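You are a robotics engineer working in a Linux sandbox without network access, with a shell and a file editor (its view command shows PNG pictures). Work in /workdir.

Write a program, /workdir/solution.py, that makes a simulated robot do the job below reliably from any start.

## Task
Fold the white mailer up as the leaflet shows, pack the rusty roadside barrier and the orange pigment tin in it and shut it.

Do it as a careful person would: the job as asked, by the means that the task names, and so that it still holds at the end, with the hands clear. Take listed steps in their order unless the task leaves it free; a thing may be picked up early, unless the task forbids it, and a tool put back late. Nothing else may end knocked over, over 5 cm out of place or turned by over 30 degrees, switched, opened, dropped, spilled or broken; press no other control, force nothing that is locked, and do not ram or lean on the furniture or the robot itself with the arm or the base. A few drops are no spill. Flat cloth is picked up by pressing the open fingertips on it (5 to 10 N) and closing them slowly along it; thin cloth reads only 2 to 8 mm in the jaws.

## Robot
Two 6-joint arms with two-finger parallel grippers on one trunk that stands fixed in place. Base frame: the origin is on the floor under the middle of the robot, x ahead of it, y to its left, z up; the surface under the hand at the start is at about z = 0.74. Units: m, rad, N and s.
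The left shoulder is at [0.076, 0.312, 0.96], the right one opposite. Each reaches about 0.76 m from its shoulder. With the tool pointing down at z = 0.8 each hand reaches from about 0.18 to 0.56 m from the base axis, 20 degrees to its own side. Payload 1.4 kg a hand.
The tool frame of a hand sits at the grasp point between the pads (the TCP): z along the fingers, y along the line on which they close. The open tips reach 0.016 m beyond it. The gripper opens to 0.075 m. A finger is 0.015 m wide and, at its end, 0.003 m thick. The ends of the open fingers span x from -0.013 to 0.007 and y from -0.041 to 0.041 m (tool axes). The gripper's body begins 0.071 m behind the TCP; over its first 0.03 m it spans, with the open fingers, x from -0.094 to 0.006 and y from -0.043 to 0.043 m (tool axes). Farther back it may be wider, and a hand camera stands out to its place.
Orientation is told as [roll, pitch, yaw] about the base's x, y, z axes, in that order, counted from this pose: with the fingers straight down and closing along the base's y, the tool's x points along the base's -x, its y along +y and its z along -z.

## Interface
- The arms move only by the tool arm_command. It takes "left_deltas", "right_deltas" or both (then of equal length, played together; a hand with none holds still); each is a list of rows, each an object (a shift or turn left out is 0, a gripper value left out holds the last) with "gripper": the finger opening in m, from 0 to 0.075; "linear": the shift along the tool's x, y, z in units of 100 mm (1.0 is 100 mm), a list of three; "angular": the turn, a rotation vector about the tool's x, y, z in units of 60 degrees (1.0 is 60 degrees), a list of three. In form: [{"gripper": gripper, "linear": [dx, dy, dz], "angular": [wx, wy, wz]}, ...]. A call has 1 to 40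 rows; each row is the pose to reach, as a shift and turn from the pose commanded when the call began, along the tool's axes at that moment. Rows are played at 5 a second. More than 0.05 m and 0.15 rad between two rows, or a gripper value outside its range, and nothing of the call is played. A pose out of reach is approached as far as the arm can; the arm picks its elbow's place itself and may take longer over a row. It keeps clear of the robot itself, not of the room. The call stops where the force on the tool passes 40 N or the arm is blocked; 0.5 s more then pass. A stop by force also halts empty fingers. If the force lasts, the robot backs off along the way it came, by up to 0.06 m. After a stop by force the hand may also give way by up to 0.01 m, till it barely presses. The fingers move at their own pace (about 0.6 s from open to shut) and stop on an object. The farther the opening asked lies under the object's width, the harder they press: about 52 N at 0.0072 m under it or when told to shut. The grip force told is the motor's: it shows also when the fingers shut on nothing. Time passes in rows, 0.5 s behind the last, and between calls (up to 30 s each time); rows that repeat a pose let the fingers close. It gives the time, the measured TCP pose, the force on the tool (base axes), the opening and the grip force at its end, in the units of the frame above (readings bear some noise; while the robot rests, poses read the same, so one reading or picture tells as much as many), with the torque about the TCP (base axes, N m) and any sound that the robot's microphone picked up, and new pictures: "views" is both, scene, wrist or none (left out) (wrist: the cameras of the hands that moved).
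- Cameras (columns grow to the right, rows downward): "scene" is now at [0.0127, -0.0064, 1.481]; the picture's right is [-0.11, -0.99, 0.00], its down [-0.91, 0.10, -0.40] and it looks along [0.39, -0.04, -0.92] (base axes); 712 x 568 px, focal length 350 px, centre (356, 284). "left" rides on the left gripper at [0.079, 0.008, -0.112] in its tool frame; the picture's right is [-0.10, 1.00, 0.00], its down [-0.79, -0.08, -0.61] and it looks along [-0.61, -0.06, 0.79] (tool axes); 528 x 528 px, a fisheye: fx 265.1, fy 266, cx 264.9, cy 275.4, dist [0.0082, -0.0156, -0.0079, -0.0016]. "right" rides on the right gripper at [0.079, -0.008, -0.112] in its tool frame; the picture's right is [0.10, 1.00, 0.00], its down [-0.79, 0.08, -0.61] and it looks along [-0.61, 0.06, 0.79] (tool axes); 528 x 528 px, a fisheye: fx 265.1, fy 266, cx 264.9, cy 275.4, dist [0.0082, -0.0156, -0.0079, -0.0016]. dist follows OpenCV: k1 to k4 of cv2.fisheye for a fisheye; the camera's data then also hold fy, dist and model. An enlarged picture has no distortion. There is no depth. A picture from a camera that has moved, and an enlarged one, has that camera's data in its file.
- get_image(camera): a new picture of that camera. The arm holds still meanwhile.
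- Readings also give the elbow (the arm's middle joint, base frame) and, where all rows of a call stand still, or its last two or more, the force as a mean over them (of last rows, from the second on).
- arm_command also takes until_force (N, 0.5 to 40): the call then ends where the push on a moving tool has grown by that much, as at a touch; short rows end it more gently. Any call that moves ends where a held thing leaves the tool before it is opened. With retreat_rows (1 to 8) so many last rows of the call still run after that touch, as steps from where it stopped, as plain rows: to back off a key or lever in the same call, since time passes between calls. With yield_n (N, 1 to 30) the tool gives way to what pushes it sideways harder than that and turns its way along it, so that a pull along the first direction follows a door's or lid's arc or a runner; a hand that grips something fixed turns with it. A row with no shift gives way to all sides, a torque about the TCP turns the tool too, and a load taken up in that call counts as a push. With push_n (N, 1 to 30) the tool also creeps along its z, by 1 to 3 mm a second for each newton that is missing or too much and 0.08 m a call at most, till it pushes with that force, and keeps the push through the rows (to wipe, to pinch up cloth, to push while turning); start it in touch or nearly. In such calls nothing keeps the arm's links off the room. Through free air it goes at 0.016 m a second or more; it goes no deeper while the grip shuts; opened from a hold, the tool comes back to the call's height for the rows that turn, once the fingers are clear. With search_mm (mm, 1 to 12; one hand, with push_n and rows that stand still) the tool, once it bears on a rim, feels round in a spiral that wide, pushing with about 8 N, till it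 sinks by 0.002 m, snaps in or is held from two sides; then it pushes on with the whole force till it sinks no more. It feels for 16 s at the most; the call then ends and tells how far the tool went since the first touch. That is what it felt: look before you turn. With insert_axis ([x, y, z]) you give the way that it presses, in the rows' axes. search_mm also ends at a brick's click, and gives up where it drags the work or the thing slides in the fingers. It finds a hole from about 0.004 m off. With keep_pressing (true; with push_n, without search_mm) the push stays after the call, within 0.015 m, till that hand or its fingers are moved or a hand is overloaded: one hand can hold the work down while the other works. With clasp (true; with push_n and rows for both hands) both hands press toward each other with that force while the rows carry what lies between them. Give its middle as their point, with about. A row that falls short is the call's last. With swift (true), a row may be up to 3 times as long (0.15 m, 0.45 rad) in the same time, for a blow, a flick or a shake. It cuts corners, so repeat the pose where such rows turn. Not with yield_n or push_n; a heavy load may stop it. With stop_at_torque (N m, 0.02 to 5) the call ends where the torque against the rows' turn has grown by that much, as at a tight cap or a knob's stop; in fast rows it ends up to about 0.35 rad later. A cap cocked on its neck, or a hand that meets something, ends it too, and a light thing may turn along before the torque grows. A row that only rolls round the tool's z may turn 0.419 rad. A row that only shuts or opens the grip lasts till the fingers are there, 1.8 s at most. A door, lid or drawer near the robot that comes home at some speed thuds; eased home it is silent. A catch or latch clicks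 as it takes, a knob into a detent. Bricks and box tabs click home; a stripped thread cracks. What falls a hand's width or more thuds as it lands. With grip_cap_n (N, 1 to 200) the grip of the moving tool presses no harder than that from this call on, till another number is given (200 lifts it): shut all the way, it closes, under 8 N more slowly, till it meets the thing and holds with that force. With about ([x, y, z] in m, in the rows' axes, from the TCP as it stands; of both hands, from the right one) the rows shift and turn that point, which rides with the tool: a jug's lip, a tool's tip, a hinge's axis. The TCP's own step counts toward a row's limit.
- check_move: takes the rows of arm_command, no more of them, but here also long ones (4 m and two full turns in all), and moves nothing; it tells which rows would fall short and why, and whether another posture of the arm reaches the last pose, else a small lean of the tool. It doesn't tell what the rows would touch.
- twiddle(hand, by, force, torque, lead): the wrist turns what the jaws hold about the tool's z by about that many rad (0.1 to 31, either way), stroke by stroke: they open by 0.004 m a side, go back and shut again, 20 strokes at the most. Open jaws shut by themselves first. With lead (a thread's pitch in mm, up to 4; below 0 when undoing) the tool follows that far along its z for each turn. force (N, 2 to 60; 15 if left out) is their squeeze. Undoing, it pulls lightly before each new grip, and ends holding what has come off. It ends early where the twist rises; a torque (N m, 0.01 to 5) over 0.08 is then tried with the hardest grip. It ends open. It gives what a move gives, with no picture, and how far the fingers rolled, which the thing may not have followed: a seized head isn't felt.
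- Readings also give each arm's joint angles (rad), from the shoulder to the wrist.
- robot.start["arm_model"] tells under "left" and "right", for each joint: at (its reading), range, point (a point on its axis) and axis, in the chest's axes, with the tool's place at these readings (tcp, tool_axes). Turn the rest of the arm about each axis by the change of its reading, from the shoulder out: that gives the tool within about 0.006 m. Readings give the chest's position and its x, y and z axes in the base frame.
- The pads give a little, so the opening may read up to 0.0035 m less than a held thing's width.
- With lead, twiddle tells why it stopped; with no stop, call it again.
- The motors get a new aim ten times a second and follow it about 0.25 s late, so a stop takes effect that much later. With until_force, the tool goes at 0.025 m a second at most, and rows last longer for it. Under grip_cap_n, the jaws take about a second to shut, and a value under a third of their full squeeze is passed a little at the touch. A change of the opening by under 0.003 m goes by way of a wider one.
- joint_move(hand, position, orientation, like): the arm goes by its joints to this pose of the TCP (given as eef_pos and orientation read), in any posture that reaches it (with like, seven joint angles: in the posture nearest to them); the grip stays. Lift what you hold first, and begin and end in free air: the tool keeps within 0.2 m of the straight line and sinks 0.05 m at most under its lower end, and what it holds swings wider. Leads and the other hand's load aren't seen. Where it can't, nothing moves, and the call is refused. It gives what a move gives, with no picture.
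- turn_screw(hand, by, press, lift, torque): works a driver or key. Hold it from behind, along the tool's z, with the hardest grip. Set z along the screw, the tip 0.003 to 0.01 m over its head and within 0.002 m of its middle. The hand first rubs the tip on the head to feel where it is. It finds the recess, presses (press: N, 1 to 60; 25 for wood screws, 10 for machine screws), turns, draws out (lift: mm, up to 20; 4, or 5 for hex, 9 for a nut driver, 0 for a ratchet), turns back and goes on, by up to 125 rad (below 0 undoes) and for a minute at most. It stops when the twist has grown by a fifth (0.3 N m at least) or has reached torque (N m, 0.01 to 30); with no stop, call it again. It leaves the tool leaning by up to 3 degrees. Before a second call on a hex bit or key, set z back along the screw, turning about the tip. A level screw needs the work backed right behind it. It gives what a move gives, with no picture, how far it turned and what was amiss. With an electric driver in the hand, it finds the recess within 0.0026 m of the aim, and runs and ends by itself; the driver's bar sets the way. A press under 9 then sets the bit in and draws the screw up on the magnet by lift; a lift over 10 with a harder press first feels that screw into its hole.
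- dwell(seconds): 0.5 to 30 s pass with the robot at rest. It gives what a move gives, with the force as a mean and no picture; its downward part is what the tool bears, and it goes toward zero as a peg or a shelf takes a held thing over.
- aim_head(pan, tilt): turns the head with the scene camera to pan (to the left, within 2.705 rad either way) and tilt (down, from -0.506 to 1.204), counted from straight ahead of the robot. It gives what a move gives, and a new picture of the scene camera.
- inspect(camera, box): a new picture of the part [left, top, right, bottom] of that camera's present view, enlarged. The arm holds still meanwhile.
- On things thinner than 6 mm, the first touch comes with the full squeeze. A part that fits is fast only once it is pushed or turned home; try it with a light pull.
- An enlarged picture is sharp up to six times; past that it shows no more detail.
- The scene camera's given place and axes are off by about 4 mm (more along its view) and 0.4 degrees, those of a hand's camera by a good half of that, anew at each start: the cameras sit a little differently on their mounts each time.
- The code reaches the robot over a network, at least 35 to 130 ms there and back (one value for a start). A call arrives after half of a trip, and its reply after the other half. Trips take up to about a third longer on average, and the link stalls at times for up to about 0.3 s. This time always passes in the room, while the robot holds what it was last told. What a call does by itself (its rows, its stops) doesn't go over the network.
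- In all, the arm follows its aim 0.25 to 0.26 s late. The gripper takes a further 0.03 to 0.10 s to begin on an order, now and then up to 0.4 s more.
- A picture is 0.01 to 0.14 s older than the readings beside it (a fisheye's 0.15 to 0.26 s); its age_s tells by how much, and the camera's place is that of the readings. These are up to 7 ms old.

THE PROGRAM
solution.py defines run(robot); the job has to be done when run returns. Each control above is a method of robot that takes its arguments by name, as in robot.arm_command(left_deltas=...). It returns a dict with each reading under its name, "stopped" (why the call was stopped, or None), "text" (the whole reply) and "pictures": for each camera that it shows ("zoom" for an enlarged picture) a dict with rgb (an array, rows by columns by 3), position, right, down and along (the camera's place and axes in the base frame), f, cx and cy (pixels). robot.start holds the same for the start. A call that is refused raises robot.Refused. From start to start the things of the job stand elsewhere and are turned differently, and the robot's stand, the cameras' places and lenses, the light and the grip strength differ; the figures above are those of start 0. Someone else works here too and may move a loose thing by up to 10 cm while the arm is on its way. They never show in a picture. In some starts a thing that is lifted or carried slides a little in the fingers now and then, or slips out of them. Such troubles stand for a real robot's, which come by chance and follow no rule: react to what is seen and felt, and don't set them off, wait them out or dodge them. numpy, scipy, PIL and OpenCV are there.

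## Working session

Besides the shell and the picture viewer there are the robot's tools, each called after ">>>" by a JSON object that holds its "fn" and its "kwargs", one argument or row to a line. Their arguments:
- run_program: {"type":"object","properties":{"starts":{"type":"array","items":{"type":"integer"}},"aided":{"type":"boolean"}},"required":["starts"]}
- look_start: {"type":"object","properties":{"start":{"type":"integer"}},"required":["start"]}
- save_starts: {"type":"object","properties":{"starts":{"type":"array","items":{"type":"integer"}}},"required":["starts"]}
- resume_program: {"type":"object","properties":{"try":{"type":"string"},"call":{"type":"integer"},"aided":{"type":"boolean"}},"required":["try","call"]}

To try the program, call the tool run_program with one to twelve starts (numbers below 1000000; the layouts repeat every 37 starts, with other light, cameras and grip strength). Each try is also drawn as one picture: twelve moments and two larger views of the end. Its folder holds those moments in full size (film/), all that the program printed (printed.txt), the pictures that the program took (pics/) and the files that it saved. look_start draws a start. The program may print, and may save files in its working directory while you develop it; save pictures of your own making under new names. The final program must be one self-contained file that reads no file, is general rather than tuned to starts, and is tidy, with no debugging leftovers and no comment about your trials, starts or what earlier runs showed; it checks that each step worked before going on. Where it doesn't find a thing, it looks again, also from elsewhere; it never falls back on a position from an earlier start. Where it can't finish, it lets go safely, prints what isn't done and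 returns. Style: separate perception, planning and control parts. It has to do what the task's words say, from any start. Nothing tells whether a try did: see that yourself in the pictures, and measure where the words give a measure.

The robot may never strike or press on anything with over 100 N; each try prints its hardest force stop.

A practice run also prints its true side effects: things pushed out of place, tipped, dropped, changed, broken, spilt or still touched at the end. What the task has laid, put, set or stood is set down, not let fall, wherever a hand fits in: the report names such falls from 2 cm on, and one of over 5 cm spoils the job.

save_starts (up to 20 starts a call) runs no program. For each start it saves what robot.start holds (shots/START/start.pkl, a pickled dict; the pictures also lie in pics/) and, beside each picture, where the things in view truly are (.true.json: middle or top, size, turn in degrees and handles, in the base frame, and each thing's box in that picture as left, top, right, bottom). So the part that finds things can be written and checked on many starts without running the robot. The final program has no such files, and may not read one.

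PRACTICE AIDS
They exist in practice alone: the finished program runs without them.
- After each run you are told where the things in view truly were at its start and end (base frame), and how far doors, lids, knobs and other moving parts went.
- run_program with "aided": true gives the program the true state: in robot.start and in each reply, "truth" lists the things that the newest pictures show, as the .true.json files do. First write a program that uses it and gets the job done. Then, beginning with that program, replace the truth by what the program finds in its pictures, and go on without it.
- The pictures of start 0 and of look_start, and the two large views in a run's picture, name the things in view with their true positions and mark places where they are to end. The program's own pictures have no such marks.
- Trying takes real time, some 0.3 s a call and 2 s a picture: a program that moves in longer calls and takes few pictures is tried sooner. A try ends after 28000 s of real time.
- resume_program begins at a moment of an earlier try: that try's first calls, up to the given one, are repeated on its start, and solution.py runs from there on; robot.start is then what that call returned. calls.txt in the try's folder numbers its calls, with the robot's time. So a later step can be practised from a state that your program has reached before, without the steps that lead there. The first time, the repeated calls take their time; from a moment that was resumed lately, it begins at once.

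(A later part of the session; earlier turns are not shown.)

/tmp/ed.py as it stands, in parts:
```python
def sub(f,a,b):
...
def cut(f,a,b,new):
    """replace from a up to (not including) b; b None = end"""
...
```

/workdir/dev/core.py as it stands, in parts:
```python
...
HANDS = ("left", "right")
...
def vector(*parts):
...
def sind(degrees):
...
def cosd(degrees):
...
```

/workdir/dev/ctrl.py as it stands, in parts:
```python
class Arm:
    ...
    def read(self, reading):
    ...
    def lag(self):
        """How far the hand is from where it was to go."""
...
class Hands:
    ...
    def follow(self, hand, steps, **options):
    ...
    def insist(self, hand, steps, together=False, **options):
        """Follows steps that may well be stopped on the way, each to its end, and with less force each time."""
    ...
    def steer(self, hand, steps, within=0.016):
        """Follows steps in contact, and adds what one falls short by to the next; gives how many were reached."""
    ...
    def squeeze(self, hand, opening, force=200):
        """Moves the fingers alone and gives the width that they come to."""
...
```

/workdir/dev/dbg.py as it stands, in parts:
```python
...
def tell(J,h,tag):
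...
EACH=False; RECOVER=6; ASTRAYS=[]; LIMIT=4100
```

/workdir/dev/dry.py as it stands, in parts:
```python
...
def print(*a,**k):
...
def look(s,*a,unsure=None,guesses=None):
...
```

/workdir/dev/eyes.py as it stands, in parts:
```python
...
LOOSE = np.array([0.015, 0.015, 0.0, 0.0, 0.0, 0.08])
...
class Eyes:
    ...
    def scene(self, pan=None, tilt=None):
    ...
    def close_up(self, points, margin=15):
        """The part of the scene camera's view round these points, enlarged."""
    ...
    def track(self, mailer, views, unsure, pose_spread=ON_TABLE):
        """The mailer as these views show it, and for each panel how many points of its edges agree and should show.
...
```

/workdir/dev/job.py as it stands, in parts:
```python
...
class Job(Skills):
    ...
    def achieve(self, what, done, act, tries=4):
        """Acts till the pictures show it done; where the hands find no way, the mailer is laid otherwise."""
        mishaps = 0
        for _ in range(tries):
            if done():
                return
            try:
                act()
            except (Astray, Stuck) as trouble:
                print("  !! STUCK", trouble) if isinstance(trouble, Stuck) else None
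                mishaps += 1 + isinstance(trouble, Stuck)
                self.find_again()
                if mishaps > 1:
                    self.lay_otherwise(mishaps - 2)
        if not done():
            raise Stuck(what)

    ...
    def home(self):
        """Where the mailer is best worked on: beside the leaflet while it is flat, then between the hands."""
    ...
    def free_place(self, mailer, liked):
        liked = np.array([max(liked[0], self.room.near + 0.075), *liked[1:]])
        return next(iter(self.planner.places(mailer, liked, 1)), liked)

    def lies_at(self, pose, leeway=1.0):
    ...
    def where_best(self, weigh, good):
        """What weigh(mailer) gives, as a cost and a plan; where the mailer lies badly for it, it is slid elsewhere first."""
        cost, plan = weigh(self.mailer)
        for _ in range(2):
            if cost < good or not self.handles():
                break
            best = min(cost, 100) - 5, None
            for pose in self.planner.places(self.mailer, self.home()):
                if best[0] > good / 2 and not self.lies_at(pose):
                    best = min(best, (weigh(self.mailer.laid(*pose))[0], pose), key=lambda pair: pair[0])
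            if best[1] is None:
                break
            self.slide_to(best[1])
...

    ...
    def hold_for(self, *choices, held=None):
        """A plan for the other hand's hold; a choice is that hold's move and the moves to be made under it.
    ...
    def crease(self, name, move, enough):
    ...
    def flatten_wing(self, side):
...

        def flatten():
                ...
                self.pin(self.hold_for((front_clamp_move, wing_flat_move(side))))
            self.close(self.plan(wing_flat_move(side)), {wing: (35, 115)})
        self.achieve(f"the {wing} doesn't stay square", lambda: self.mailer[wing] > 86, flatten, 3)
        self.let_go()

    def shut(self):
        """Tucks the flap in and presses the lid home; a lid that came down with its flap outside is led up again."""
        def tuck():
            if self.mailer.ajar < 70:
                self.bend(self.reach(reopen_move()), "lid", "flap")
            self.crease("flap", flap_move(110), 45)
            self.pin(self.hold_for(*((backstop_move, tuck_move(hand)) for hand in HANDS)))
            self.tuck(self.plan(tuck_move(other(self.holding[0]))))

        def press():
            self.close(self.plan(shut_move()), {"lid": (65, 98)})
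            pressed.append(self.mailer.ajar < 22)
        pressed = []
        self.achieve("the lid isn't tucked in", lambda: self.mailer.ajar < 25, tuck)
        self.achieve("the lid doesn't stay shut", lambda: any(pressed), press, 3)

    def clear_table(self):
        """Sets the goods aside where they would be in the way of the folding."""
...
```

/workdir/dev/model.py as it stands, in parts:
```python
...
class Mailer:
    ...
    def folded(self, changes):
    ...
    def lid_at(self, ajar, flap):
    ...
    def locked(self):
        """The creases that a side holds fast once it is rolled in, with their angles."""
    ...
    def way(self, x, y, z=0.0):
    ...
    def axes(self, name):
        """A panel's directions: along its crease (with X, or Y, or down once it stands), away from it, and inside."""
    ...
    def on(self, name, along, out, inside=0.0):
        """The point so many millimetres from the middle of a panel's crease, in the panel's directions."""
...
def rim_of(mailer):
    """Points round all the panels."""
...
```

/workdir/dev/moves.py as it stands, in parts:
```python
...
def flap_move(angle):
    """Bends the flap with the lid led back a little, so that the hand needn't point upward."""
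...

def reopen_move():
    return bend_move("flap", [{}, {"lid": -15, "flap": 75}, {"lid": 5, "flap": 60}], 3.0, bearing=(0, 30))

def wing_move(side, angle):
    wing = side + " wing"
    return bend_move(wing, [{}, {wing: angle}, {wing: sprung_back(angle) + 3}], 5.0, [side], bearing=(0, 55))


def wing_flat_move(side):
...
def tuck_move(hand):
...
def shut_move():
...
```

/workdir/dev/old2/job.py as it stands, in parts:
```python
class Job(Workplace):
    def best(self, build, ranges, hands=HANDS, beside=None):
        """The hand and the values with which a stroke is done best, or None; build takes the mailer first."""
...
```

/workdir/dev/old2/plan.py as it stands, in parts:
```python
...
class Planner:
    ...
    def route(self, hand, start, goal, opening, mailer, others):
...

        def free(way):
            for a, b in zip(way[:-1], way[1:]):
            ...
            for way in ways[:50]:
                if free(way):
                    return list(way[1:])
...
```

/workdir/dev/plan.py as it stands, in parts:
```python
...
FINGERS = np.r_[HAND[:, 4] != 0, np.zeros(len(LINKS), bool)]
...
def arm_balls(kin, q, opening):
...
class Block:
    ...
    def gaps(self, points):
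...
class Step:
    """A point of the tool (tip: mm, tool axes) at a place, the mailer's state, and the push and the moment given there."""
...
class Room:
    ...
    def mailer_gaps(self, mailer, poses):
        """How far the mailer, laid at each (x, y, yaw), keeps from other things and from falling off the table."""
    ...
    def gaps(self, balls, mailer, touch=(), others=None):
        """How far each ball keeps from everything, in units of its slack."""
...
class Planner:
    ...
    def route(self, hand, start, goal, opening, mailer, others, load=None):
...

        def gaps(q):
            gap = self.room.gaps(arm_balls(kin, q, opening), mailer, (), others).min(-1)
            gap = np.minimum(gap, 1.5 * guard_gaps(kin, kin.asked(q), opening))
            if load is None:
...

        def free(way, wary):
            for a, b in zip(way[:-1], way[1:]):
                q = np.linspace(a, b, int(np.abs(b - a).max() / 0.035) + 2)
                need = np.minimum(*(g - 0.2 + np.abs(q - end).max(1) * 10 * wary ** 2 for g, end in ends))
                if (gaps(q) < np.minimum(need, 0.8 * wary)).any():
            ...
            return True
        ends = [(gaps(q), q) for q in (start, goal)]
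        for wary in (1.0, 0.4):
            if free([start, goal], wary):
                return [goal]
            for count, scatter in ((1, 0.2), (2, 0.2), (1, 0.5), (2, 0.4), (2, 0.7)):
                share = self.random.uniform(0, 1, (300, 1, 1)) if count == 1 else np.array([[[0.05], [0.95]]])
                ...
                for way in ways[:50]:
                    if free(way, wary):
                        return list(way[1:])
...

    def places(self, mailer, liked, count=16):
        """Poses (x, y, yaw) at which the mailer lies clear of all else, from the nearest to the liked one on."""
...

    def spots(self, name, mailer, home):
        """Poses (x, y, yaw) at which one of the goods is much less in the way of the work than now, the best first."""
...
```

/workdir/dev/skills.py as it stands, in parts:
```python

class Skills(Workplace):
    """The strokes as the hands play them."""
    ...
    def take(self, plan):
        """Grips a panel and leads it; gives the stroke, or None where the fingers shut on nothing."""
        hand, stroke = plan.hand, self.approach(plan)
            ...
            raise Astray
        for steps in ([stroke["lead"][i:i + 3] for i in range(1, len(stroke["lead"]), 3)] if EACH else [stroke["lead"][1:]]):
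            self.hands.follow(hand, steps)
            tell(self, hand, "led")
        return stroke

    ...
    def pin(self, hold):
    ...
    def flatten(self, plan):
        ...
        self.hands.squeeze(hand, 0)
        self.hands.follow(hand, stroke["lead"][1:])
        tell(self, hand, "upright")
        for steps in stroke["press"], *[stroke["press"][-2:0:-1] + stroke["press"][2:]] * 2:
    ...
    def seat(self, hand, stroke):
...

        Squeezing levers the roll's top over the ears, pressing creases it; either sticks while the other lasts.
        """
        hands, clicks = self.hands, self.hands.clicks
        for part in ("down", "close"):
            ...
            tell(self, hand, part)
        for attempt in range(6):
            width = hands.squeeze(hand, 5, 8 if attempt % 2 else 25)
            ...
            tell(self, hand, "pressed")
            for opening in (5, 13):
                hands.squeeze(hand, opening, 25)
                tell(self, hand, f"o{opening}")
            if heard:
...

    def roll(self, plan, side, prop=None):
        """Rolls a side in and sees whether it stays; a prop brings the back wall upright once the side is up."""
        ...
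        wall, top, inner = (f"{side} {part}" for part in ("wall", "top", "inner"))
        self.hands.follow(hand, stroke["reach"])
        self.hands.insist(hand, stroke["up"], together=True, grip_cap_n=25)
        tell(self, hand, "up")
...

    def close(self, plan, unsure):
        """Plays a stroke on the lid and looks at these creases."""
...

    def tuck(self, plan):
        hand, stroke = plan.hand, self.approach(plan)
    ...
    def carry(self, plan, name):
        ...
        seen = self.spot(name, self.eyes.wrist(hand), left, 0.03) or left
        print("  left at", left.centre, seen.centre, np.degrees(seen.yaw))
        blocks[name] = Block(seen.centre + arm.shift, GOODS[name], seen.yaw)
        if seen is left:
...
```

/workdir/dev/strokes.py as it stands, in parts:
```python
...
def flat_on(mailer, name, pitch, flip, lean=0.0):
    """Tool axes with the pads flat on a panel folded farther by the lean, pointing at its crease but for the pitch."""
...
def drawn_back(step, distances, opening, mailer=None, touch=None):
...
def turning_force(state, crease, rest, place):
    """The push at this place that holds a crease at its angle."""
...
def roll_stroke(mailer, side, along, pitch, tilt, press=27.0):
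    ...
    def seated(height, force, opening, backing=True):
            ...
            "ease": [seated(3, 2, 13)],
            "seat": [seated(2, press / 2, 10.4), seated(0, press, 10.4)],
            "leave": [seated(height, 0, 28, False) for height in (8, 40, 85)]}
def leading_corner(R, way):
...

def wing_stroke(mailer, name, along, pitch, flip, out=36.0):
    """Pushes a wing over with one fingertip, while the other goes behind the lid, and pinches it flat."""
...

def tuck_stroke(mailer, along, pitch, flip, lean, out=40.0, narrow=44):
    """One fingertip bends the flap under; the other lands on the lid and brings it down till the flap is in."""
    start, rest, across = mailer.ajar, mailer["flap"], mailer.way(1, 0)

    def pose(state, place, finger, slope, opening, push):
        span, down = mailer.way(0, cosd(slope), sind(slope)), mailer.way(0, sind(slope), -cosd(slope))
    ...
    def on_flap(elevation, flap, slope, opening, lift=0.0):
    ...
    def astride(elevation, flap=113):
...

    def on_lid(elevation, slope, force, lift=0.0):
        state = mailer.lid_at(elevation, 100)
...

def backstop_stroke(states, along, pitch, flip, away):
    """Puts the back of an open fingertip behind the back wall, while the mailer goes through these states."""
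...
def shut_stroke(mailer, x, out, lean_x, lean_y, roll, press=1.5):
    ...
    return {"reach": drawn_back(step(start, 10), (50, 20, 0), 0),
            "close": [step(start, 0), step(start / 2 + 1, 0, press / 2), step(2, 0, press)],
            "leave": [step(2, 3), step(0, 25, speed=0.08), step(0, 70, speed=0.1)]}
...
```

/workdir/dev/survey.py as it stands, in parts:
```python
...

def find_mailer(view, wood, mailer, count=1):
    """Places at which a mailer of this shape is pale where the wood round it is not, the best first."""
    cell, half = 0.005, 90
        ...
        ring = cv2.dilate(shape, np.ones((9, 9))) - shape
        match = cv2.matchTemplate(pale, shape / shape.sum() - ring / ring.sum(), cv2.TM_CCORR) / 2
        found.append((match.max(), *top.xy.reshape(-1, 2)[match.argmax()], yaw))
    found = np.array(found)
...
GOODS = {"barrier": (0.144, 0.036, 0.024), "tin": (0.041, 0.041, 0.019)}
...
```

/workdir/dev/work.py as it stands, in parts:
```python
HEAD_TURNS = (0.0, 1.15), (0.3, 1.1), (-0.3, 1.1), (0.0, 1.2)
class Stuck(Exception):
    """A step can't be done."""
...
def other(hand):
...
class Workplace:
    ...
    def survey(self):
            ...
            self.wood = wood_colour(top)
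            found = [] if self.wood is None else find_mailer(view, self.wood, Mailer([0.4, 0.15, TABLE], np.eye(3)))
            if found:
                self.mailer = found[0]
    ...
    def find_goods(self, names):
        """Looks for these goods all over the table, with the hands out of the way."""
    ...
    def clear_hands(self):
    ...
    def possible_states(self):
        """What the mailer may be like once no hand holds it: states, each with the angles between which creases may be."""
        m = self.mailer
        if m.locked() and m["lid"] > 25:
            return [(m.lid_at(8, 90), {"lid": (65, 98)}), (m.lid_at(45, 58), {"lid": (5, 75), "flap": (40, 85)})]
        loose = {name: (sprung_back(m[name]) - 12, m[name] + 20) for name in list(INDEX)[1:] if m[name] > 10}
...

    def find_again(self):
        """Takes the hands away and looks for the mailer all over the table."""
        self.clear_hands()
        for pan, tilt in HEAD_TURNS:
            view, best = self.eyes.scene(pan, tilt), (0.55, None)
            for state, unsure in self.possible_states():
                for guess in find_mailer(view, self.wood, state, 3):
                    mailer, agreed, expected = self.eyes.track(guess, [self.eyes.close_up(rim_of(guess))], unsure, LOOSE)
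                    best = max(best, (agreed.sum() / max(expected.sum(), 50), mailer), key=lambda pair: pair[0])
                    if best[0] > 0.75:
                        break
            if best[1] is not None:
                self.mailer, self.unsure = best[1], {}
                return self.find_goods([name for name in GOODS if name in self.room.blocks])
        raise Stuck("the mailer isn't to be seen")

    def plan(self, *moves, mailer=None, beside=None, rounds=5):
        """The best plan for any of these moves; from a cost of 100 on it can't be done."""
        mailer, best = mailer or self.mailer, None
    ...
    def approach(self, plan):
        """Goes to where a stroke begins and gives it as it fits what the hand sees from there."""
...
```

View /workdir/pics/m.png

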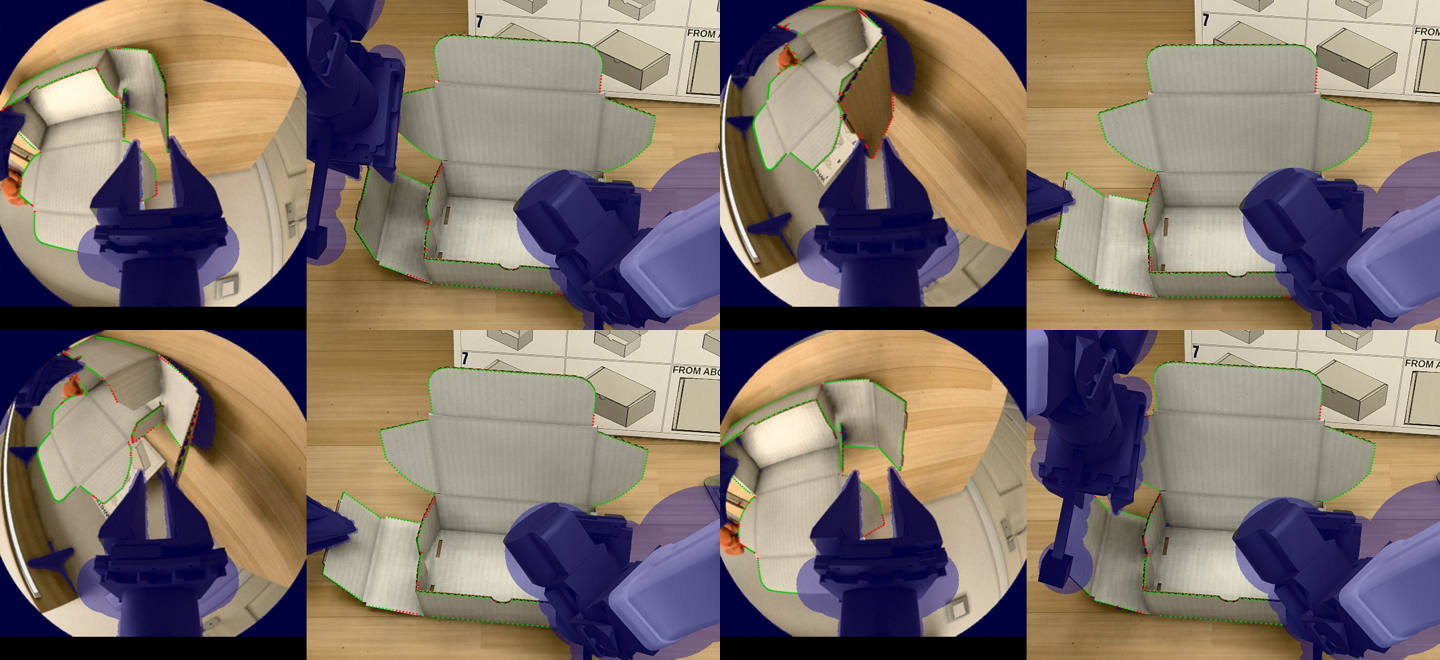

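```bash
cd /workdir; cat > /tmp/p.py <<'E'
from ed import *
# routes
cut('plan.py','        def gaps(q):\n            gap = self.room.gaps(arm_balls(kin, q, opening), mailer, (), others).min(-1)','            gap = np.minimum(gap, 1.5 * guard_gaps','''        def gaps(q):
            gap = np.min(self.room.gaps(arm_balls(kin, q, opening), mailer, (), others) / np.where(FINGERS, wide, 1), -1)
''')
sub('plan.py','def free(way, wary):','def free(way):')
sub('plan.py','''        ends = [(gaps(q), q) for q in (start, goal)]
        for wary in (1.0, 0.4):
            if free([start, goal], wary):
                return [goal]
            for count, scatter in ((1, 0.2), (2, 0.2), (1, 0.5), (2, 0.4), (2, 0.7)):''','''        for wary, wide, kinds in ((1.0, 3.0, 2), (1.0, 1.8, 3), (1.0, 1.0, 5), (0.4, 1.0, 5)):
            ends = [(gaps(q), q) for q in (start, goal)]
            if free([start, goal]):
                return [goal]
            for count, scatter in ((1, 0.2), (2, 0.2), (1, 0.5), (2, 0.4), (2, 0.7))[:kinds]:''')
sub('plan.py','if free(way, wary):','if free(way):')
sub('plan.py','np.abs(q - end).max(1) * 10 * wary ** 2','np.abs(q - end).max(1) * 10 * wary ** 2 / wide')
cut('plan.py','    def places(self','    def spots(','''    def places(self, mailer, liked):
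        """Poses (x, y, yaw) at which the mailer lies clear of all else, from the nearest to the liked one on."""
        astray = np.random.default_rng(0).normal(size=(2400, 3)) * np.linspace(0, 4, 2400)[:, None]
        astray = astray[np.argsort(np.linalg.norm(astray, axis=1))]
        poses = liked + astray * [0.025, 0.05, 14]
        chosen = []
        for i in np.flatnonzero((self.room.mailer_gaps(mailer, poses) > 0.012) & (np.abs(poses[:, 0] - 0.41) < 0.1)):
            if np.all(np.linalg.norm(astray[i] - astray[chosen], axis=1) > max(0.9, 0.33 * np.linalg.norm(astray[i]))):
                chosen.append(i)
        return poses[chosen[:60]]

''')
sub('job.py','self.planner.places(mailer, liked, 1)','self.planner.places(mailer, liked)')
sub('job.py','''            for pose in self.planner.places(self.mailer, self.home()):
                if best[0] > good / 2 and not self.lies_at(pose):''','''            for tried, pose in enumerate(self.planner.places(self.mailer, self.home())):
                if best[0] > (good / 2 if tried < 16 else good + 30) and not self.lies_at(pose):''')
# wings
cut('strokes.py','def wing_stroke(','def tuck_stroke(','''def wing_stroke(mailer, name, along, pitch, flip, out=41.0):
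    """Pushes a wing over with one fingertip, while the other goes behind the lid, and pinches it flat."""
    rest, flat = mailer[name], mailer.folded({name: 0})
    R, (_, outward, inside) = flat_on(flat, name, pitch, flip), flat.axes(name)

    def step(angle, clear, rested=rest, lift=0.0, opening=None):
        state = mailer.folded({name: angle})
        place, thick = state.on(name, along, out, -1.5 - lift), 3 * (angle < 85)
        opening = opening or max(out * sind(angle) - (1.5 + lift) * cosd(angle) + 1.5 + clear - thick, 0)
        push = turning_force(state, name, rested, place)
        return Step(place, R, vector(leading_corner(R, -outward), np.sign(flip) * (opening / 2 + thick), 16), opening,
                    state, (name, "lid"), push - inside * min(push @ inside, 0), 0.04)
    first, square, last = step(rest, 12, lift=7), step(85, 7), step(95, 9, 95, 6)
    return {"reach": drawn_back(first, (50, 25, 0), first.opening),
            "lead": [step(rest + 12, 10), square, step(112, 0, opening=square.opening)],
            "close": [step(angle, clear) for angle, clear in ((132, 3), (154, 0), (178, -4))],
            "leave": [step(160, 6, 160, 3), step(128, 8, 128, 4), *drawn_back(last, (0, 25, 45), last.opening)]}


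''')
cut('strokes.py','    def on_lid(elevation, slope, force, lift=0.0):','def backstop_stroke','''    def on_lid(elevation, slope, force, opening=narrow, lift=0.0):
        state = mailer.lid_at(elevation, 100)
        place = state.on("lid", 0, 85 - (opening - narrow) / 2, -1.5 - lift)
        return pose(state, place, 1, slope, opening, mailer.way(0, slope / 40 - force / 6, -force))
    return {"reach": drawn_back(on_flap(start, rest, lean, 60, 7), (45, 20, 0), 60),
            "close": [on_flap(start - 2, rest + 4, lean, 60), on_flap(start - 8, (rest + 104) / 2, lean / 2, 60),
                      on_flap(start - 10, 100, 0, 60), astride(start - 14, 108),
                      *(astride(e) for e in np.linspace(start - 14, 23, 2 + int((start - 30) / 11))[1:]),
                      on_lid(18, 28, 2.5), on_lid(12, 14, 3), on_lid(7, 3, 3)],
            "leave": [on_lid(7, 3, 2, 58), *(on_lid(7, 3, 0, 58, lift) for lift in (6, 30, 70))]}


''')
sub('strokes.py','''"""One fingertip bends the flap under; the other lands on the lid and brings it down till the flap is in."""''','''"""One fingertip bends the flap under; the other lands on the lid and brings it down till the flap is in.

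    The fingers keep their distance, and the hand rolls over the lid's edge, till the lid is all but shut.
    """''')
sub('strokes.py','''            "close": [step(start, 0), step(start / 2 + 1, 0, press / 2), step(2, 0, press)],''','''            "lead": [step(start, 2)], "close": [step(start / 2 + 1, 0, press / 2), step(2, 0, press)],''')
sub('strokes.py','''            "seat": [seated(2, press / 2, 10.4), seated(0, press, 10.4)],''','''            "seat": [seated(2, press / 2, 10), seated(0, press, 10)],''')
cut('moves.py','def reopen_move','def wing_move','')
cut('job.py','    def shut(self):','    def clear_table','''    def shut(self):
        """Tucks the flap in and presses the lid home."""
        def tuck():
            self.crease("flap", flap_move(110), 45 if self.mailer.ajar > 70 else 0)
            self.pin(self.hold_for(*((backstop_move, tuck_move(hand)) for hand in HANDS)))
            self.tuck(self.plan(tuck_move(other(self.holding[0]))))

        def press():
            self.achieve("the lid isn't tucked in", lambda: self.mailer.ajar < 28, tuck)
            self.close(self.plan(shut_move()))
            self.look(guesses=self.possible_states())
            pressed.append(self.mailer.ajar < 25)
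        pressed = []
        self.achieve("the lid doesn't stay shut", lambda: any(pressed), press, 3)

''')
sub('job.py','''            self.close(self.plan(wing_flat_move(side)), {wing: (35, 115)})''','''            self.close(self.plan(wing_flat_move(side)))
            self.look(side, unsure={wing: (35, 115)})''')
sub('job.py','lambda: self.mailer[wing] > 86, flatten, 3)','lambda: self.mailer[wing] > next(enough), flatten)')
sub('job.py','''        wing = side + " wing"

        def flatten():''','''        wing, enough = side + " wing", iter((86, 86, 84, 82, 78))

        def flatten():''')
sub('job.py','''            self.close(self.plan(shut_move()))
            self.look(guesses=self.possible_states())''','''            plan = self.plan(shut_move())
            self.close(plan)
            self.look(plan.hand, guesses=self.possible_states())''')
cut('skills.py','    def close(self, plan, unsure):','    def tuck(self','''    def close(self, plan):
        """Plays a stroke that presses a part of the lid to its end."""
        hand, stroke = plan.hand, self.approach(plan)
        self.hands.follow(hand, stroke["reach"])
        self.hands.steer(hand, stroke["lead"], 0.03)
        self.hands.follow(hand, stroke["close"])
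        self.hands[hand].trim = np.zeros(6)
        self.hands.follow(hand, stroke["leave"])
        self.mailer = stroke["leave"][-1].mailer

''')
cut('skills.py','        for attempt in range(6):','    def roll(self','''        for opening in SEATING:
            width = hands.squeeze(hand, 5, 8 if opening else 25)
            if width > 11:
                width = hands.squeeze(hand, 5, 25)
            if width < 5.5 or hands[hand].lag() > 0.025:
                break
            heard = hands.clicks > clicks
            steps = stroke["crease" if heard or not opening or width > 12 else "seat"]
            for step in stroke["seat"]:
                step.opening = opening
            hands.squeeze(hand, steps[0].opening, 25)
            hands.insist(hand, steps)
            for opening in (5, 13):
                hands.squeeze(hand, opening, 25)
            if heard:
                break
            hands.insist(hand, stroke["ease"])
        return hands.clicks > clicks

''')
sub('skills.py','''            for opening in (5, 13):
                hands.squeeze(hand, opening, 25)
''','''            hands.squeeze(hand, 5, 25)
            hands.squeeze(hand, 13, 25)
''')
sub('skills.py','''class Skills(Workplace):''','''SEATING = (None, 9.7, 9.3, None, 10.1, 9.5, 9.0, None, 9.7, 9.3, None)


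class Skills(Workplace):''')
sub('skills.py','''        Squeezing levers the roll's top over the ears, pressing creases it; either sticks while the other lasts.
''','''        Squeezing levers the roll's top over the ears, pressing creases it; either sticks while the other lasts.
        SEATING gives the opening for each press on the tabs, and None for a press that creases.
''')
sub('skills.py','''        self.hands.follow(hand, stroke["reach"])
        self.hands.insist(hand, stroke["up"]''','''        if self.mailer[wall] < 18:
            raise Astray
        self.hands.follow(hand, stroke["reach"])
        self.hands.insist(hand, stroke["up"]''')
sub('skills.py','''        for steps in ([stroke["lead"][i:i + 3] for i in range(1, len(stroke["lead"]), 3)] if EACH else [stroke["lead"][1:]]):
            self.hands.follow(hand, steps)
            tell(self, hand, "led")
''','''        self.hands.follow(hand, stroke["lead"][1:])
''')
sub('skills.py','''        print("  left at", left.centre, seen.centre, np.degrees(seen.yaw))\n''','')
sub('job.py','''                print("  !! STUCK", trouble) if isinstance(trouble, Stuck) else None\n''','')
sub('skills.py','"""Grips a panel and leads it; gives the stroke, or None where the fingers shut on nothing."""','"""Grips a panel and leads it; gives the stroke."""')
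# finding again
sub('survey.py','''def find_mailer(view, wood, mailer, count=1):
    """Places at which a mailer of this shape is pale where the wood round it is not, the best first."""''','''def find_mailer(view, wood, mailer, count=1, within=1.0, turned_by=180):
    """Places, so near to its last one, at which a mailer of this shape is pale where the wood round it is not."""''')
sub('survey.py','''    found = []
    for yaw in range(-180, 180, 4):''','''    found, too_far = [], np.linalg.norm(top.xy - mailer.origin[:2], axis=2) > within
    for yaw in mailer.yaw + np.arange(-turned_by, turned_by, 4):''')
sub('survey.py','cv2.TM_CCORR) / 2\n','cv2.TM_CCORR) / 2 - too_far\n')
cut('work.py','    def find_again(self):','    def plan(self','''    def find_again(self):
        """Takes the hands away and looks for the mailer, first round its last place and then all over the table."""
        self.clear_hands()
        for (pan, tilt), span in zip(HEAD_TURNS[:2] + HEAD_TURNS, [(0.16, 48)] * 2 + [(1.0, 180)] * 4):
            view, fits = self.eyes.scene(pan, tilt), []
            for state, unsure in self.possible_states():
                for guess in find_mailer(view, self.wood, state, 3, *span):
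                    fit = _, agreed, expected = self.eyes.track(guess, [self.eyes.close_up(rim_of(guess))], unsure, LOOSE)
                    if agreed.sum() > 0.55 * max(expected.sum(), 60):
                        fits.append(fit)
                    if agreed.sum() > 0.8 * max(expected.sum(), 60):
                        break
            if fits:
                self.mailer, self.unsure = max(fits, key=merit)[0], {}
                return self.find_goods([name for name in GOODS if name in self.room.blocks])
        raise Stuck("the mailer isn't to be seen")

''')
sub('work.py','''if m.locked() and m["lid"] > 25:
            return [(m.lid_at(8, 90), {"lid": (65, 98)}), (m.lid_at(45, 58), {"lid": (5, 75), "flap": (40, 85)})]''','''if m.locked() and m["flap"] > 30:
            return [(m.lid_at(8, 90), {"lid": (70, 98)}),
                    *((m.lid_at(ajar, 65), {"lid": (75 - ajar, 110 - ajar), "flap": (40, 105)}) for ajar in (48, 82))]''')
import re
for f in ('skills.py','ctrl.py'):
    s=open('dev/'+f).read(); s=re.sub(r'\n *(tell|snap)\(.*\)(?=\n)','',s); open('dev/'+f,'w').write(s)
E
PYTHONPATH=dev python3 /tmp/p.py; grep -n -E 'tell\(|snap\(|EACH|JJ|print\(|globals' dev/{core,model,vision,survey,plan,strokes,moves,ctrl,eyes,work,skills,job}.py; sed -n 76,170p dev/survey.py; cat dry.sh mkd.sh; cat dev/dry.py | head -90
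```

```text
dev/survey.py:161:    globals()['SCORE'] = best[0]

def find_leaflet(top, wood, table, covered):
    """The board that stands at the back of the table, from the line of its foot."""
    near, far, right, left = table
    light, _, blue = top.tones(wood)
    x, y = np.moveaxis(top.xy, -1, 0)
    pale = (blue > 0.12) & (light > 0) & ~covered & (x > near) & (x < far - 0.03) & (y > right) & (y < left)
    boards = blobs(pale, 3, 9)
    if not boards or boards[0].sum() * top.cell ** 2 < 0.015:
        return None
    columns = np.flatnonzero(boards[0].any(0))
    foot = top.xy[boards[0].argmax(0)[columns], columns]
    on_line = np.abs(foot[:, 0] - np.median(foot[:, 0])) < 0.04
    for within in (0.02, 0.01, 0.006):
        line = np.polyfit(foot[on_line, 1], foot[on_line, 0], 1)
        on_line = np.abs(foot[:, 0] - np.polyval(line, foot[:, 1])) < within
    end = foot[on_line, 1].max() + 0.005
    yaw = -np.arctan(line[0])
    return leaflet_at(np.polyval(line, end), end, yaw)


GOODS = {"barrier": (0.144, 0.036, 0.024), "tin": (0.041, 0.041, 0.019)}


def good_at(name, x, y, yaw, ground=TABLE):
    return Block((x, y, ground + GOODS[name][2] / 2), GOODS[name], yaw)


def shape_of(name, yaw, cell):
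    """For the cells round one of the goods, how many millimetres they lie outside its outline, and where in its axes."""
    half = np.array(GOODS[name][:2]) / 2
    span = np.arange(-int((half[0] + 0.014) / cell), int((half[0] + 0.014) / cell) + 1) * cell
    radius = half[0] if name == "tin" else 0.008
    local = vector(span[:, None], span) @ rot(UP, yaw)[:2, :2]
    beyond = np.abs(local) - half + radius
    outside = np.linalg.norm(np.maximum(beyond, 0), axis=-1) + np.minimum(beyond.max(-1), 0) - radius
    return outside / MM, np.moveaxis(local, -1, 0)


def band(outside, low, high):
    return np.clip(np.minimum(outside - low, high - outside) / 2 + 0.5, 0, 1)


def mean_under(values, stencil):
    """For each cell, the mean of the values under a stencil that is laid round it."""
    return cv2.filter2D(values.astype(np.float32), -1, (stencil / stencil.sum()).astype(np.float32),
                        borderType=cv2.BORDER_CONSTANT)


def tin_scores(top, red):
    """For each cell, how well an orange ring round it fits the picture."""
    orange, outside = np.where(top.seen, np.clip((red - 0.08) / 0.2, 0, 1), 0.2), shape_of("tin", 0, top.cell)[0]
    rings = (1.0, -4.5, -0.5), (-0.4, -9, -5), (-0.15, 1, 5), (-0.6, 10, 14)
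    return sum(weight * mean_under(orange, band(outside, low, high)) for weight, low, high in rings)


def barrier_scores(top, light, yaw):
    """For each cell, how well a dark bar round it, with a lighter ground on all sides, fits the picture."""
    outside, (along, across) = shape_of("barrier", yaw, top.cell)
    slope = np.stack(np.gradient(light, top.cell / MM), -1) @ rot(UP, yaw)[:2, :2]
    rise = np.tanh(np.maximum(np.abs(slope) - 0.012, 0) / 0.07) * np.sign(slope)
    edge = band(outside, -0.6, 0.6)
    ends = [mean_under(np.maximum(s * rise[..., 0], 0), edge * (s * along > 0.068)) for s in FLIP]
    sides = [mean_under(np.maximum(s * rise[..., 1], 0), edge * (s * across > 0.015)) for s in FLIP]
    dark = mean_under(np.clip(-light / 0.3, 0, 1) * np.where(top.seen, 1, 0.55), band(outside, -30, -3))
    return (0.5 * np.minimum(*sides) + 0.1 * sum(sides) + 0.15 * sum(ends)) * np.clip(2.5 * dark - 1, 0, 1)


def find_good(name, view, around, within, cell, ground, on_ground, yaws=np.radians(np.arange(0, 180, 4))):
    """The barrier or the tin, so far at most from a place; None if it isn't there.

    It stands on a plain ground of this height; on_ground tells for places whether they belong to that.
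    """
    top = Overhead(view, around - within - 0.09, around + within + 0.09, cell,
                   ground + (GOODS[name][2] if name == "tin" else 0.002))
    plain = on_ground(vector(top.xy[..., 0], top.xy[..., 1], ground))
    places = plain & (np.abs(top.xy - around) < within).all(-1)
    best = 0.27, None
    if places.any() and (plain & top.seen).any():
        wood = wood_colour(top) if ground == TABLE else None
        light, red, _ = top.tones(np.median(top.colour[plain & top.seen], 0) if wood is None else wood)
        for yaw in [0.0] if name == "tin" else yaws:
            score = places * (tin_scores(top, red) if name == "tin" else barrier_scores(top, light, yaw))
            if score.max() > best[0]:
                best = score.max(), good_at(name, *top.xy.reshape(-1, 2)[score.argmax()], yaw, ground)
    globals()['SCORE'] = best[0]
    return best[1]
#!/bin/bash
# dry.sh starts... : two at a time
export OMP_NUM_THREADS=1; cd /workdir
printf '%s\n' "$@" | xargs -P2 -I{} sh -c 'timeout 400 python3 dev/dry.py {} > /tmp/d{}.txt 2>&1'
for s in "$@"; do cut -c1-500 /tmp/d$s.txt | head -16; done
./mk.sh core model vision survey plan strokes moves ctrl eyes work skills job dbg "$@"
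"""dry.py start [from-stage]: whole job with perfect arms on a saved layout"""
import sys,os,time,json; S=int(sys.argv[1]); os.makedirs(f'/tmp/dry{S}',exist_ok=True); os.chdir(f'/tmp/dry{S}')
src=open('/workdir/solution.py').read().replace("_log=open('log.txt','w')","_log=sys.stdout").replace("import builtins, pickle","import sys, builtins, pickle")
exec(src); exec(open('/workdir/dev/why.py').read()); register()
st=pickle.load(open(f'/workdir/shots/{S}/start.pkl','rb')); T={x['name']:x for x in json.load(open(f'/workdir/shots/{S}/pics/000_scene.true.json'))['things']}
class R: start=st; Refused=Exception
SPY=Spy(R)
def play(s,h,rows,**o):
    a=s[h]; *a.aim,a.opening=rows[-1]; a.adrift=False
    a.width={40:68,5:10}.get(round(a.opening),max(a.opening,3)) if not getattr(s,'has',0) else max(s.has,a.opening)
    a.measured=a.target-a.kin.offsets-a.kin.sag(a.target)+a.kin.FLEX*a.torque; a.pose=a.kin.forward(a.measured)[:2]; SPY.t+=0.2*len(rows)+0.6; SPY.n+=1
    s.clicks+=1; return True
Hands.play=play; Hands.dwell=lambda s,t:None; tell=lambda *a:None; snap=tell; _print=print
def print(*a,**k):
    if not str(a[0]).startswith('  left at'): _print(*a,**k)
def look(s,*a,unsure=None,guesses=None):
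    if guesses: s.mailer=guesses[0][0]
Job.look=look; Job.find_goods=lambda s,n:None; Job.spot=lambda s,n,v,near,w:Block(near.centre,GOODS[n],near.yaw if near.yaw or n=='tin' else s.byaw); Eyes.wrist=lambda s,h:None
Job.find_again=lambda s:(_print('  !! again'),s.clear_hands())
carry=Job.carry
def carry2(s,plan,name):
    s.hands.has=GOODS[name][1]/MM; y=plan(s.mailer)['set'][-1].R[:,1]; s.byaw=np.arctan2(-y[0],y[1])
    try: carry(s,plan,name)
    finally: s.hands.has=0
Job.carry=carry2
so=Job.set_out
def so2(s,plan):
    m=s.mailer; _print(f"{plan.move.what[4:].replace('edge of the ','^').replace('left ','L').replace('right ','R')}:{plan.hand[0].upper()}{plan.cost:.0f}",end=' ')
    if plan.cost>float(os.environ.get('WHY',1e9)): _print(f'@{m.origin[:2]} {m.yaw:.0f}\n'+why(s.planner,plan.hand,plan(m),s.obstacle(plan.hand) if s.holding else None))
    so(s,plan)
Job.set_out=so2
sl=Job.slide_to
def sl2(s,goal):
    if not s.lies_at(goal): _print(f'>({goal[0]:.2f},{goal[1]:.2f},{goal[2]:.0f})',end=' ')
    sl(s,goal)
Job.slide_to=sl2
names=[n for n,_ in STAGES]
if len(sys.argv)>2:
    J=pickle.load(open(sys.argv[2]+'.pkl','rb')); first=names.index(sys.argv[2])+1; J.planner.random=np.random.default_rng(1)
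else:
    J=Job(SPY); first=2; v=View(st['pictures']['scene']); top=Overhead(v,(0.1,-0.6),(0.95,0.75),0.005); J.wood=wood_colour(top); room=J.room
    room.near,room.far,room.right,room.left=tb=find_table(top,J.wood); room.far=room.near+0.59
    t=T['white mailer']; J.mailer=Mailer([0,0,0],np.eye(3)).laid(*t['centre'][:2],t['yaw'])
    room.blocks["next table"]=Block((0.6,room.right-0.33,TABLE),(0.8,0.6,0.18))
    lf=find_leaflet(top,J.wood,tb,covered_by(J.mailer,v,top,0.02))
    room.blocks['leaflet']=lf or leaflet_at(room.near+0.36,room.right+0.45,0.0)
    for n,k in (('barrier','rusty roadside barrier'),('tin','orange pigment tin')): room.blocks[n]=good_at(n,*T[k]['centre'][:2],np.radians(T[k]['yaw'])*(n=='barrier')+1e-6*(n=='barrier'))
    for h in HANDS: J.park(h)
J.hands.robot=J.eyes.robot=None; J.hands.reply=None; goods=lambda J:0; t0=time.time()
_print(f'#{S} table',np.round([J.room.near,J.room.right,J.room.left],2),est_line(J.mailer))
for n,f in STAGES[first:]:
    _print(f' {n}:',end=' ')
    try: f(J)
    except Exception as e: _print('FAIL',repr(e) if isinstance(e,Stuck) else traceback.format_exc()[-700:],est_line(J.mailer)); break
    _print(f'[{time.time()-t0:.0f}s cpu, {SPY.t:.0f}s]'); pickle.dump(J,open(n+'.pkl','wb'))
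```

```bash
cd /workdir; cat dev/core.py
```

```text
import contextlib
import copy

import numpy as np
import cv2
from scipy.optimize import least_squares
from scipy.spatial.transform import Rotation

DOWN = np.diag([-1.0, 1.0, -1.0])
UP = np.array([0.0, 0.0, 1.0])
HANDS = ("left", "right")
MM = 0.001
TABLE = 0.74
OPEN = 75.0
FLIP = (-1, 1)


def unit(v):
    v = np.asarray(v, float)
    return v / np.linalg.norm(v, axis=-1, keepdims=True)


def column(v):
    return np.asarray(v, float)[..., None]


def vector(*parts):
    return np.stack(np.broadcast_arrays(*parts), -1).astype(float)


def sind(degrees):
    return np.sin(np.radians(degrees))


def cosd(degrees):
    return np.cos(np.radians(degrees))


def turned(R, v):
    return np.einsum("...ij,...j->...i", R, v)


def rot(axis, angle):
    return cv2.Rodrigues(unit(axis) * float(angle))[0]


def rotvec(R):
    return Rotation.from_matrix(R).as_rotvec()


def from_rpy(rpy):
    return Rotation.from_euler("xyz", rpy).as_matrix() @ DOWN


def to_rpy(R):
    return Rotation.from_matrix(R @ DOWN).as_euler("xyz")


def tool_frame(z, y):
    z = unit(z)
    y = unit(y - z * np.sum(y * z, -1, keepdims=True))
    return np.stack(np.broadcast_arrays(np.cross(y, z), y, z), -1)


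class Kinematics:
    """One arm in closed form. Its angles are swing, shoulder, elbow, wrist pitch, wrist yaw and roll."""

    UPPER, FORE, FORE_BEND, WRIST = 0.264, np.hypot(0.245, 0.06), np.arctan2(0.06, 0.245), 0.074
    SHOULDER = np.array([0.02, 0.96])
    TCP = np.array([0.044, 0.0, 0.1663])
    LOW = np.radians([-145, -88, 2, -88, -88, -118])
    HIGH = np.radians([145, 118, 175, 88, 88, 118])
    STIFFNESS = np.array([80.0, 80.0, 80.0, 10.0, 10.0, 10.0])
    FLEX = np.array([0.0, 0.0, 0.0, 0.012, 0.012, 0.012])
    TRIM = np.array([0.015, 0.015, 0.015, 0.07, 0.05, 0.03])
    FRICTION = np.radians([0.08, 0.42, 0.33, 0.18, 0.2, 0.22])

    def __init__(self, hand):
        self.side = 1 if hand == "left" else -1
        self.base = np.array([0.06, 0.3 * self.side, 0.0])
        self.offsets, self.displaced = np.zeros(6), np.zeros(3)

    def from_reading(self, angles):
        swing, shoulder, _, elbow, pitch, yaw, roll = angles
        return np.array([-self.side * swing, shoulder, elbow, pitch, self.side * (yaw - np.pi / 2), -self.side * roll])

    def forward(self, q):
        """The TCP, the tool's axes, and a point and the axis of each joint."""
        q = np.asarray(q, float)[..., None]
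        swing, shoulder, elbow, pitch, yaw, roll = (q[..., i, :] for i in range(6))
        ahead = np.cos(swing) * [1, 0, 0] + np.sin(swing) * [0, 1, 0]
        across = ahead[..., [1, 0, 2]] * [-1, 1, 0]

        def dipped(angle):
            return ahead * np.cos(angle) - UP * np.sin(angle)
        fore = shoulder + elbow - np.pi / 2
        link, back = dipped(fore + pitch), dipped(fore + pitch - np.pi / 2)
        points = [self.base + 0 * ahead, self.base + ahead * self.SHOULDER[0] + UP * self.SHOULDER[1]]
        points.append(points[-1] + self.UPPER * dipped(shoulder - np.pi / 2))
        points.append(points[-1] + self.FORE * dipped(fore - self.FORE_BEND))
        points += [points[-1] + self.WRIST * link] * 2
        z, aside = link * np.cos(yaw) + across * np.sin(yaw), across * np.cos(yaw) - link * np.sin(yaw)
        R = np.stack([aside * np.sin(roll) - back * np.cos(roll), aside * np.cos(roll) + back * np.sin(roll), z], -1)
        axes = [UP + 0 * ahead, across, across, across, back, z]
        return points[-1] + R @ self.TCP, R, np.stack(points, -2), np.stack(axes, -2)

    def inverse(self, p, R):
        """The angles for a pose, and how far (rad) they keep from the limits; below 0 it is out of reach."""
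        wrist = p - R @ self.TCP - self.base
        swing = np.arctan2(wrist[..., 1], wrist[..., 0])
        ahead = np.stack([np.cos(swing), np.sin(swing), 0 * swing], -1)
        z = R[..., 2]
        yaw = np.arcsin(np.clip(np.sum(z * np.cross(UP, ahead), -1), -1, 1))
        dip = (np.arctan2(-z[..., 2], np.sum(z * ahead, -1)) + np.pi / 2) % (2 * np.pi) - np.pi / 2
        back = ahead * np.sin(dip)[..., None] + UP * np.cos(dip)[..., None]
        roll = np.arctan2(-np.sum(np.cross(z, back) * R[..., 0], -1), -np.sum(back * R[..., 0], -1))
        out = np.hypot(wrist[..., 0], wrist[..., 1]) - self.WRIST * np.cos(dip) - self.SHOULDER[0]
        rise = wrist[..., 2] + self.WRIST * np.sin(dip) - self.SHOULDER[1]
        span = np.hypot(out, rise)
        bend = np.arccos(np.clip((span ** 2 - self.UPPER ** 2 - self.FORE ** 2) / (2 * self.UPPER * self.FORE), -1, 1))
        shoulder = np.arctan2(out, rise) - np.arctan2(self.FORE * np.sin(bend), self.UPPER + self.FORE * np.cos(bend))
        elbow = bend + self.FORE_BEND
        q = np.stack([swing, shoulder, elbow, dip - (shoulder + elbow - np.pi / 2), yaw, roll], -1)
        margin = np.minimum(self.margin(q), self.margin(q - self.offsets))
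        return q, np.minimum(margin, (self.UPPER + self.FORE - 0.004 - span) * 6)

    def margin(self, q):
        return np.minimum(q - self.LOW, self.HIGH - q).min(-1)

    def torques(self, q, point, force, moment=(0, 0, 0)):
        """What a force at a point of the tool (tool axes, from the TCP) and a moment do to each joint."""
        p, R, points, axes = self.forward(q)
        levers = np.cross(axes, (p + turned(R, point))[..., None, :] - points)
        return turned(levers, np.asarray(force, float)) + turned(axes, np.asarray(moment, float))

    def excess(self, q, torque):
        """How many times farther these torques would leave the tool behind its aim than the robot puts up with."""
        p, _, points, axes = self.forward(q)
        turns = column(torque / self.STIFFNESS) * axes
        shift = np.sum(np.cross(turns, p[..., None, :] - points), -2)
        return np.maximum(np.linalg.norm(turns.sum(-2), axis=-1) / 0.36, np.linalg.norm(shift, axis=-1) / 0.118)

    def load(self, q, point, force, moment):
        """The torques for a push, eased where it is too much, and by what factor."""
        torque = self.torques(q, point, force, moment)
        easing = np.maximum(1.0, self.excess(q, torque))
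        return torque / column(easing), easing

    def sag(self, q):
        return self.FLEX * self.torques(q, np.array([-0.044, 0.0, -0.096]), -8.8 * UP)

    def asked(self, q, torque=0.0):
        """The angles to ask for, so that the soft joints come to rest at q under this load."""
        return q - self.offsets - self.sag(q - self.offsets) + torque * (1 / self.STIFFNESS + self.FLEX)
```

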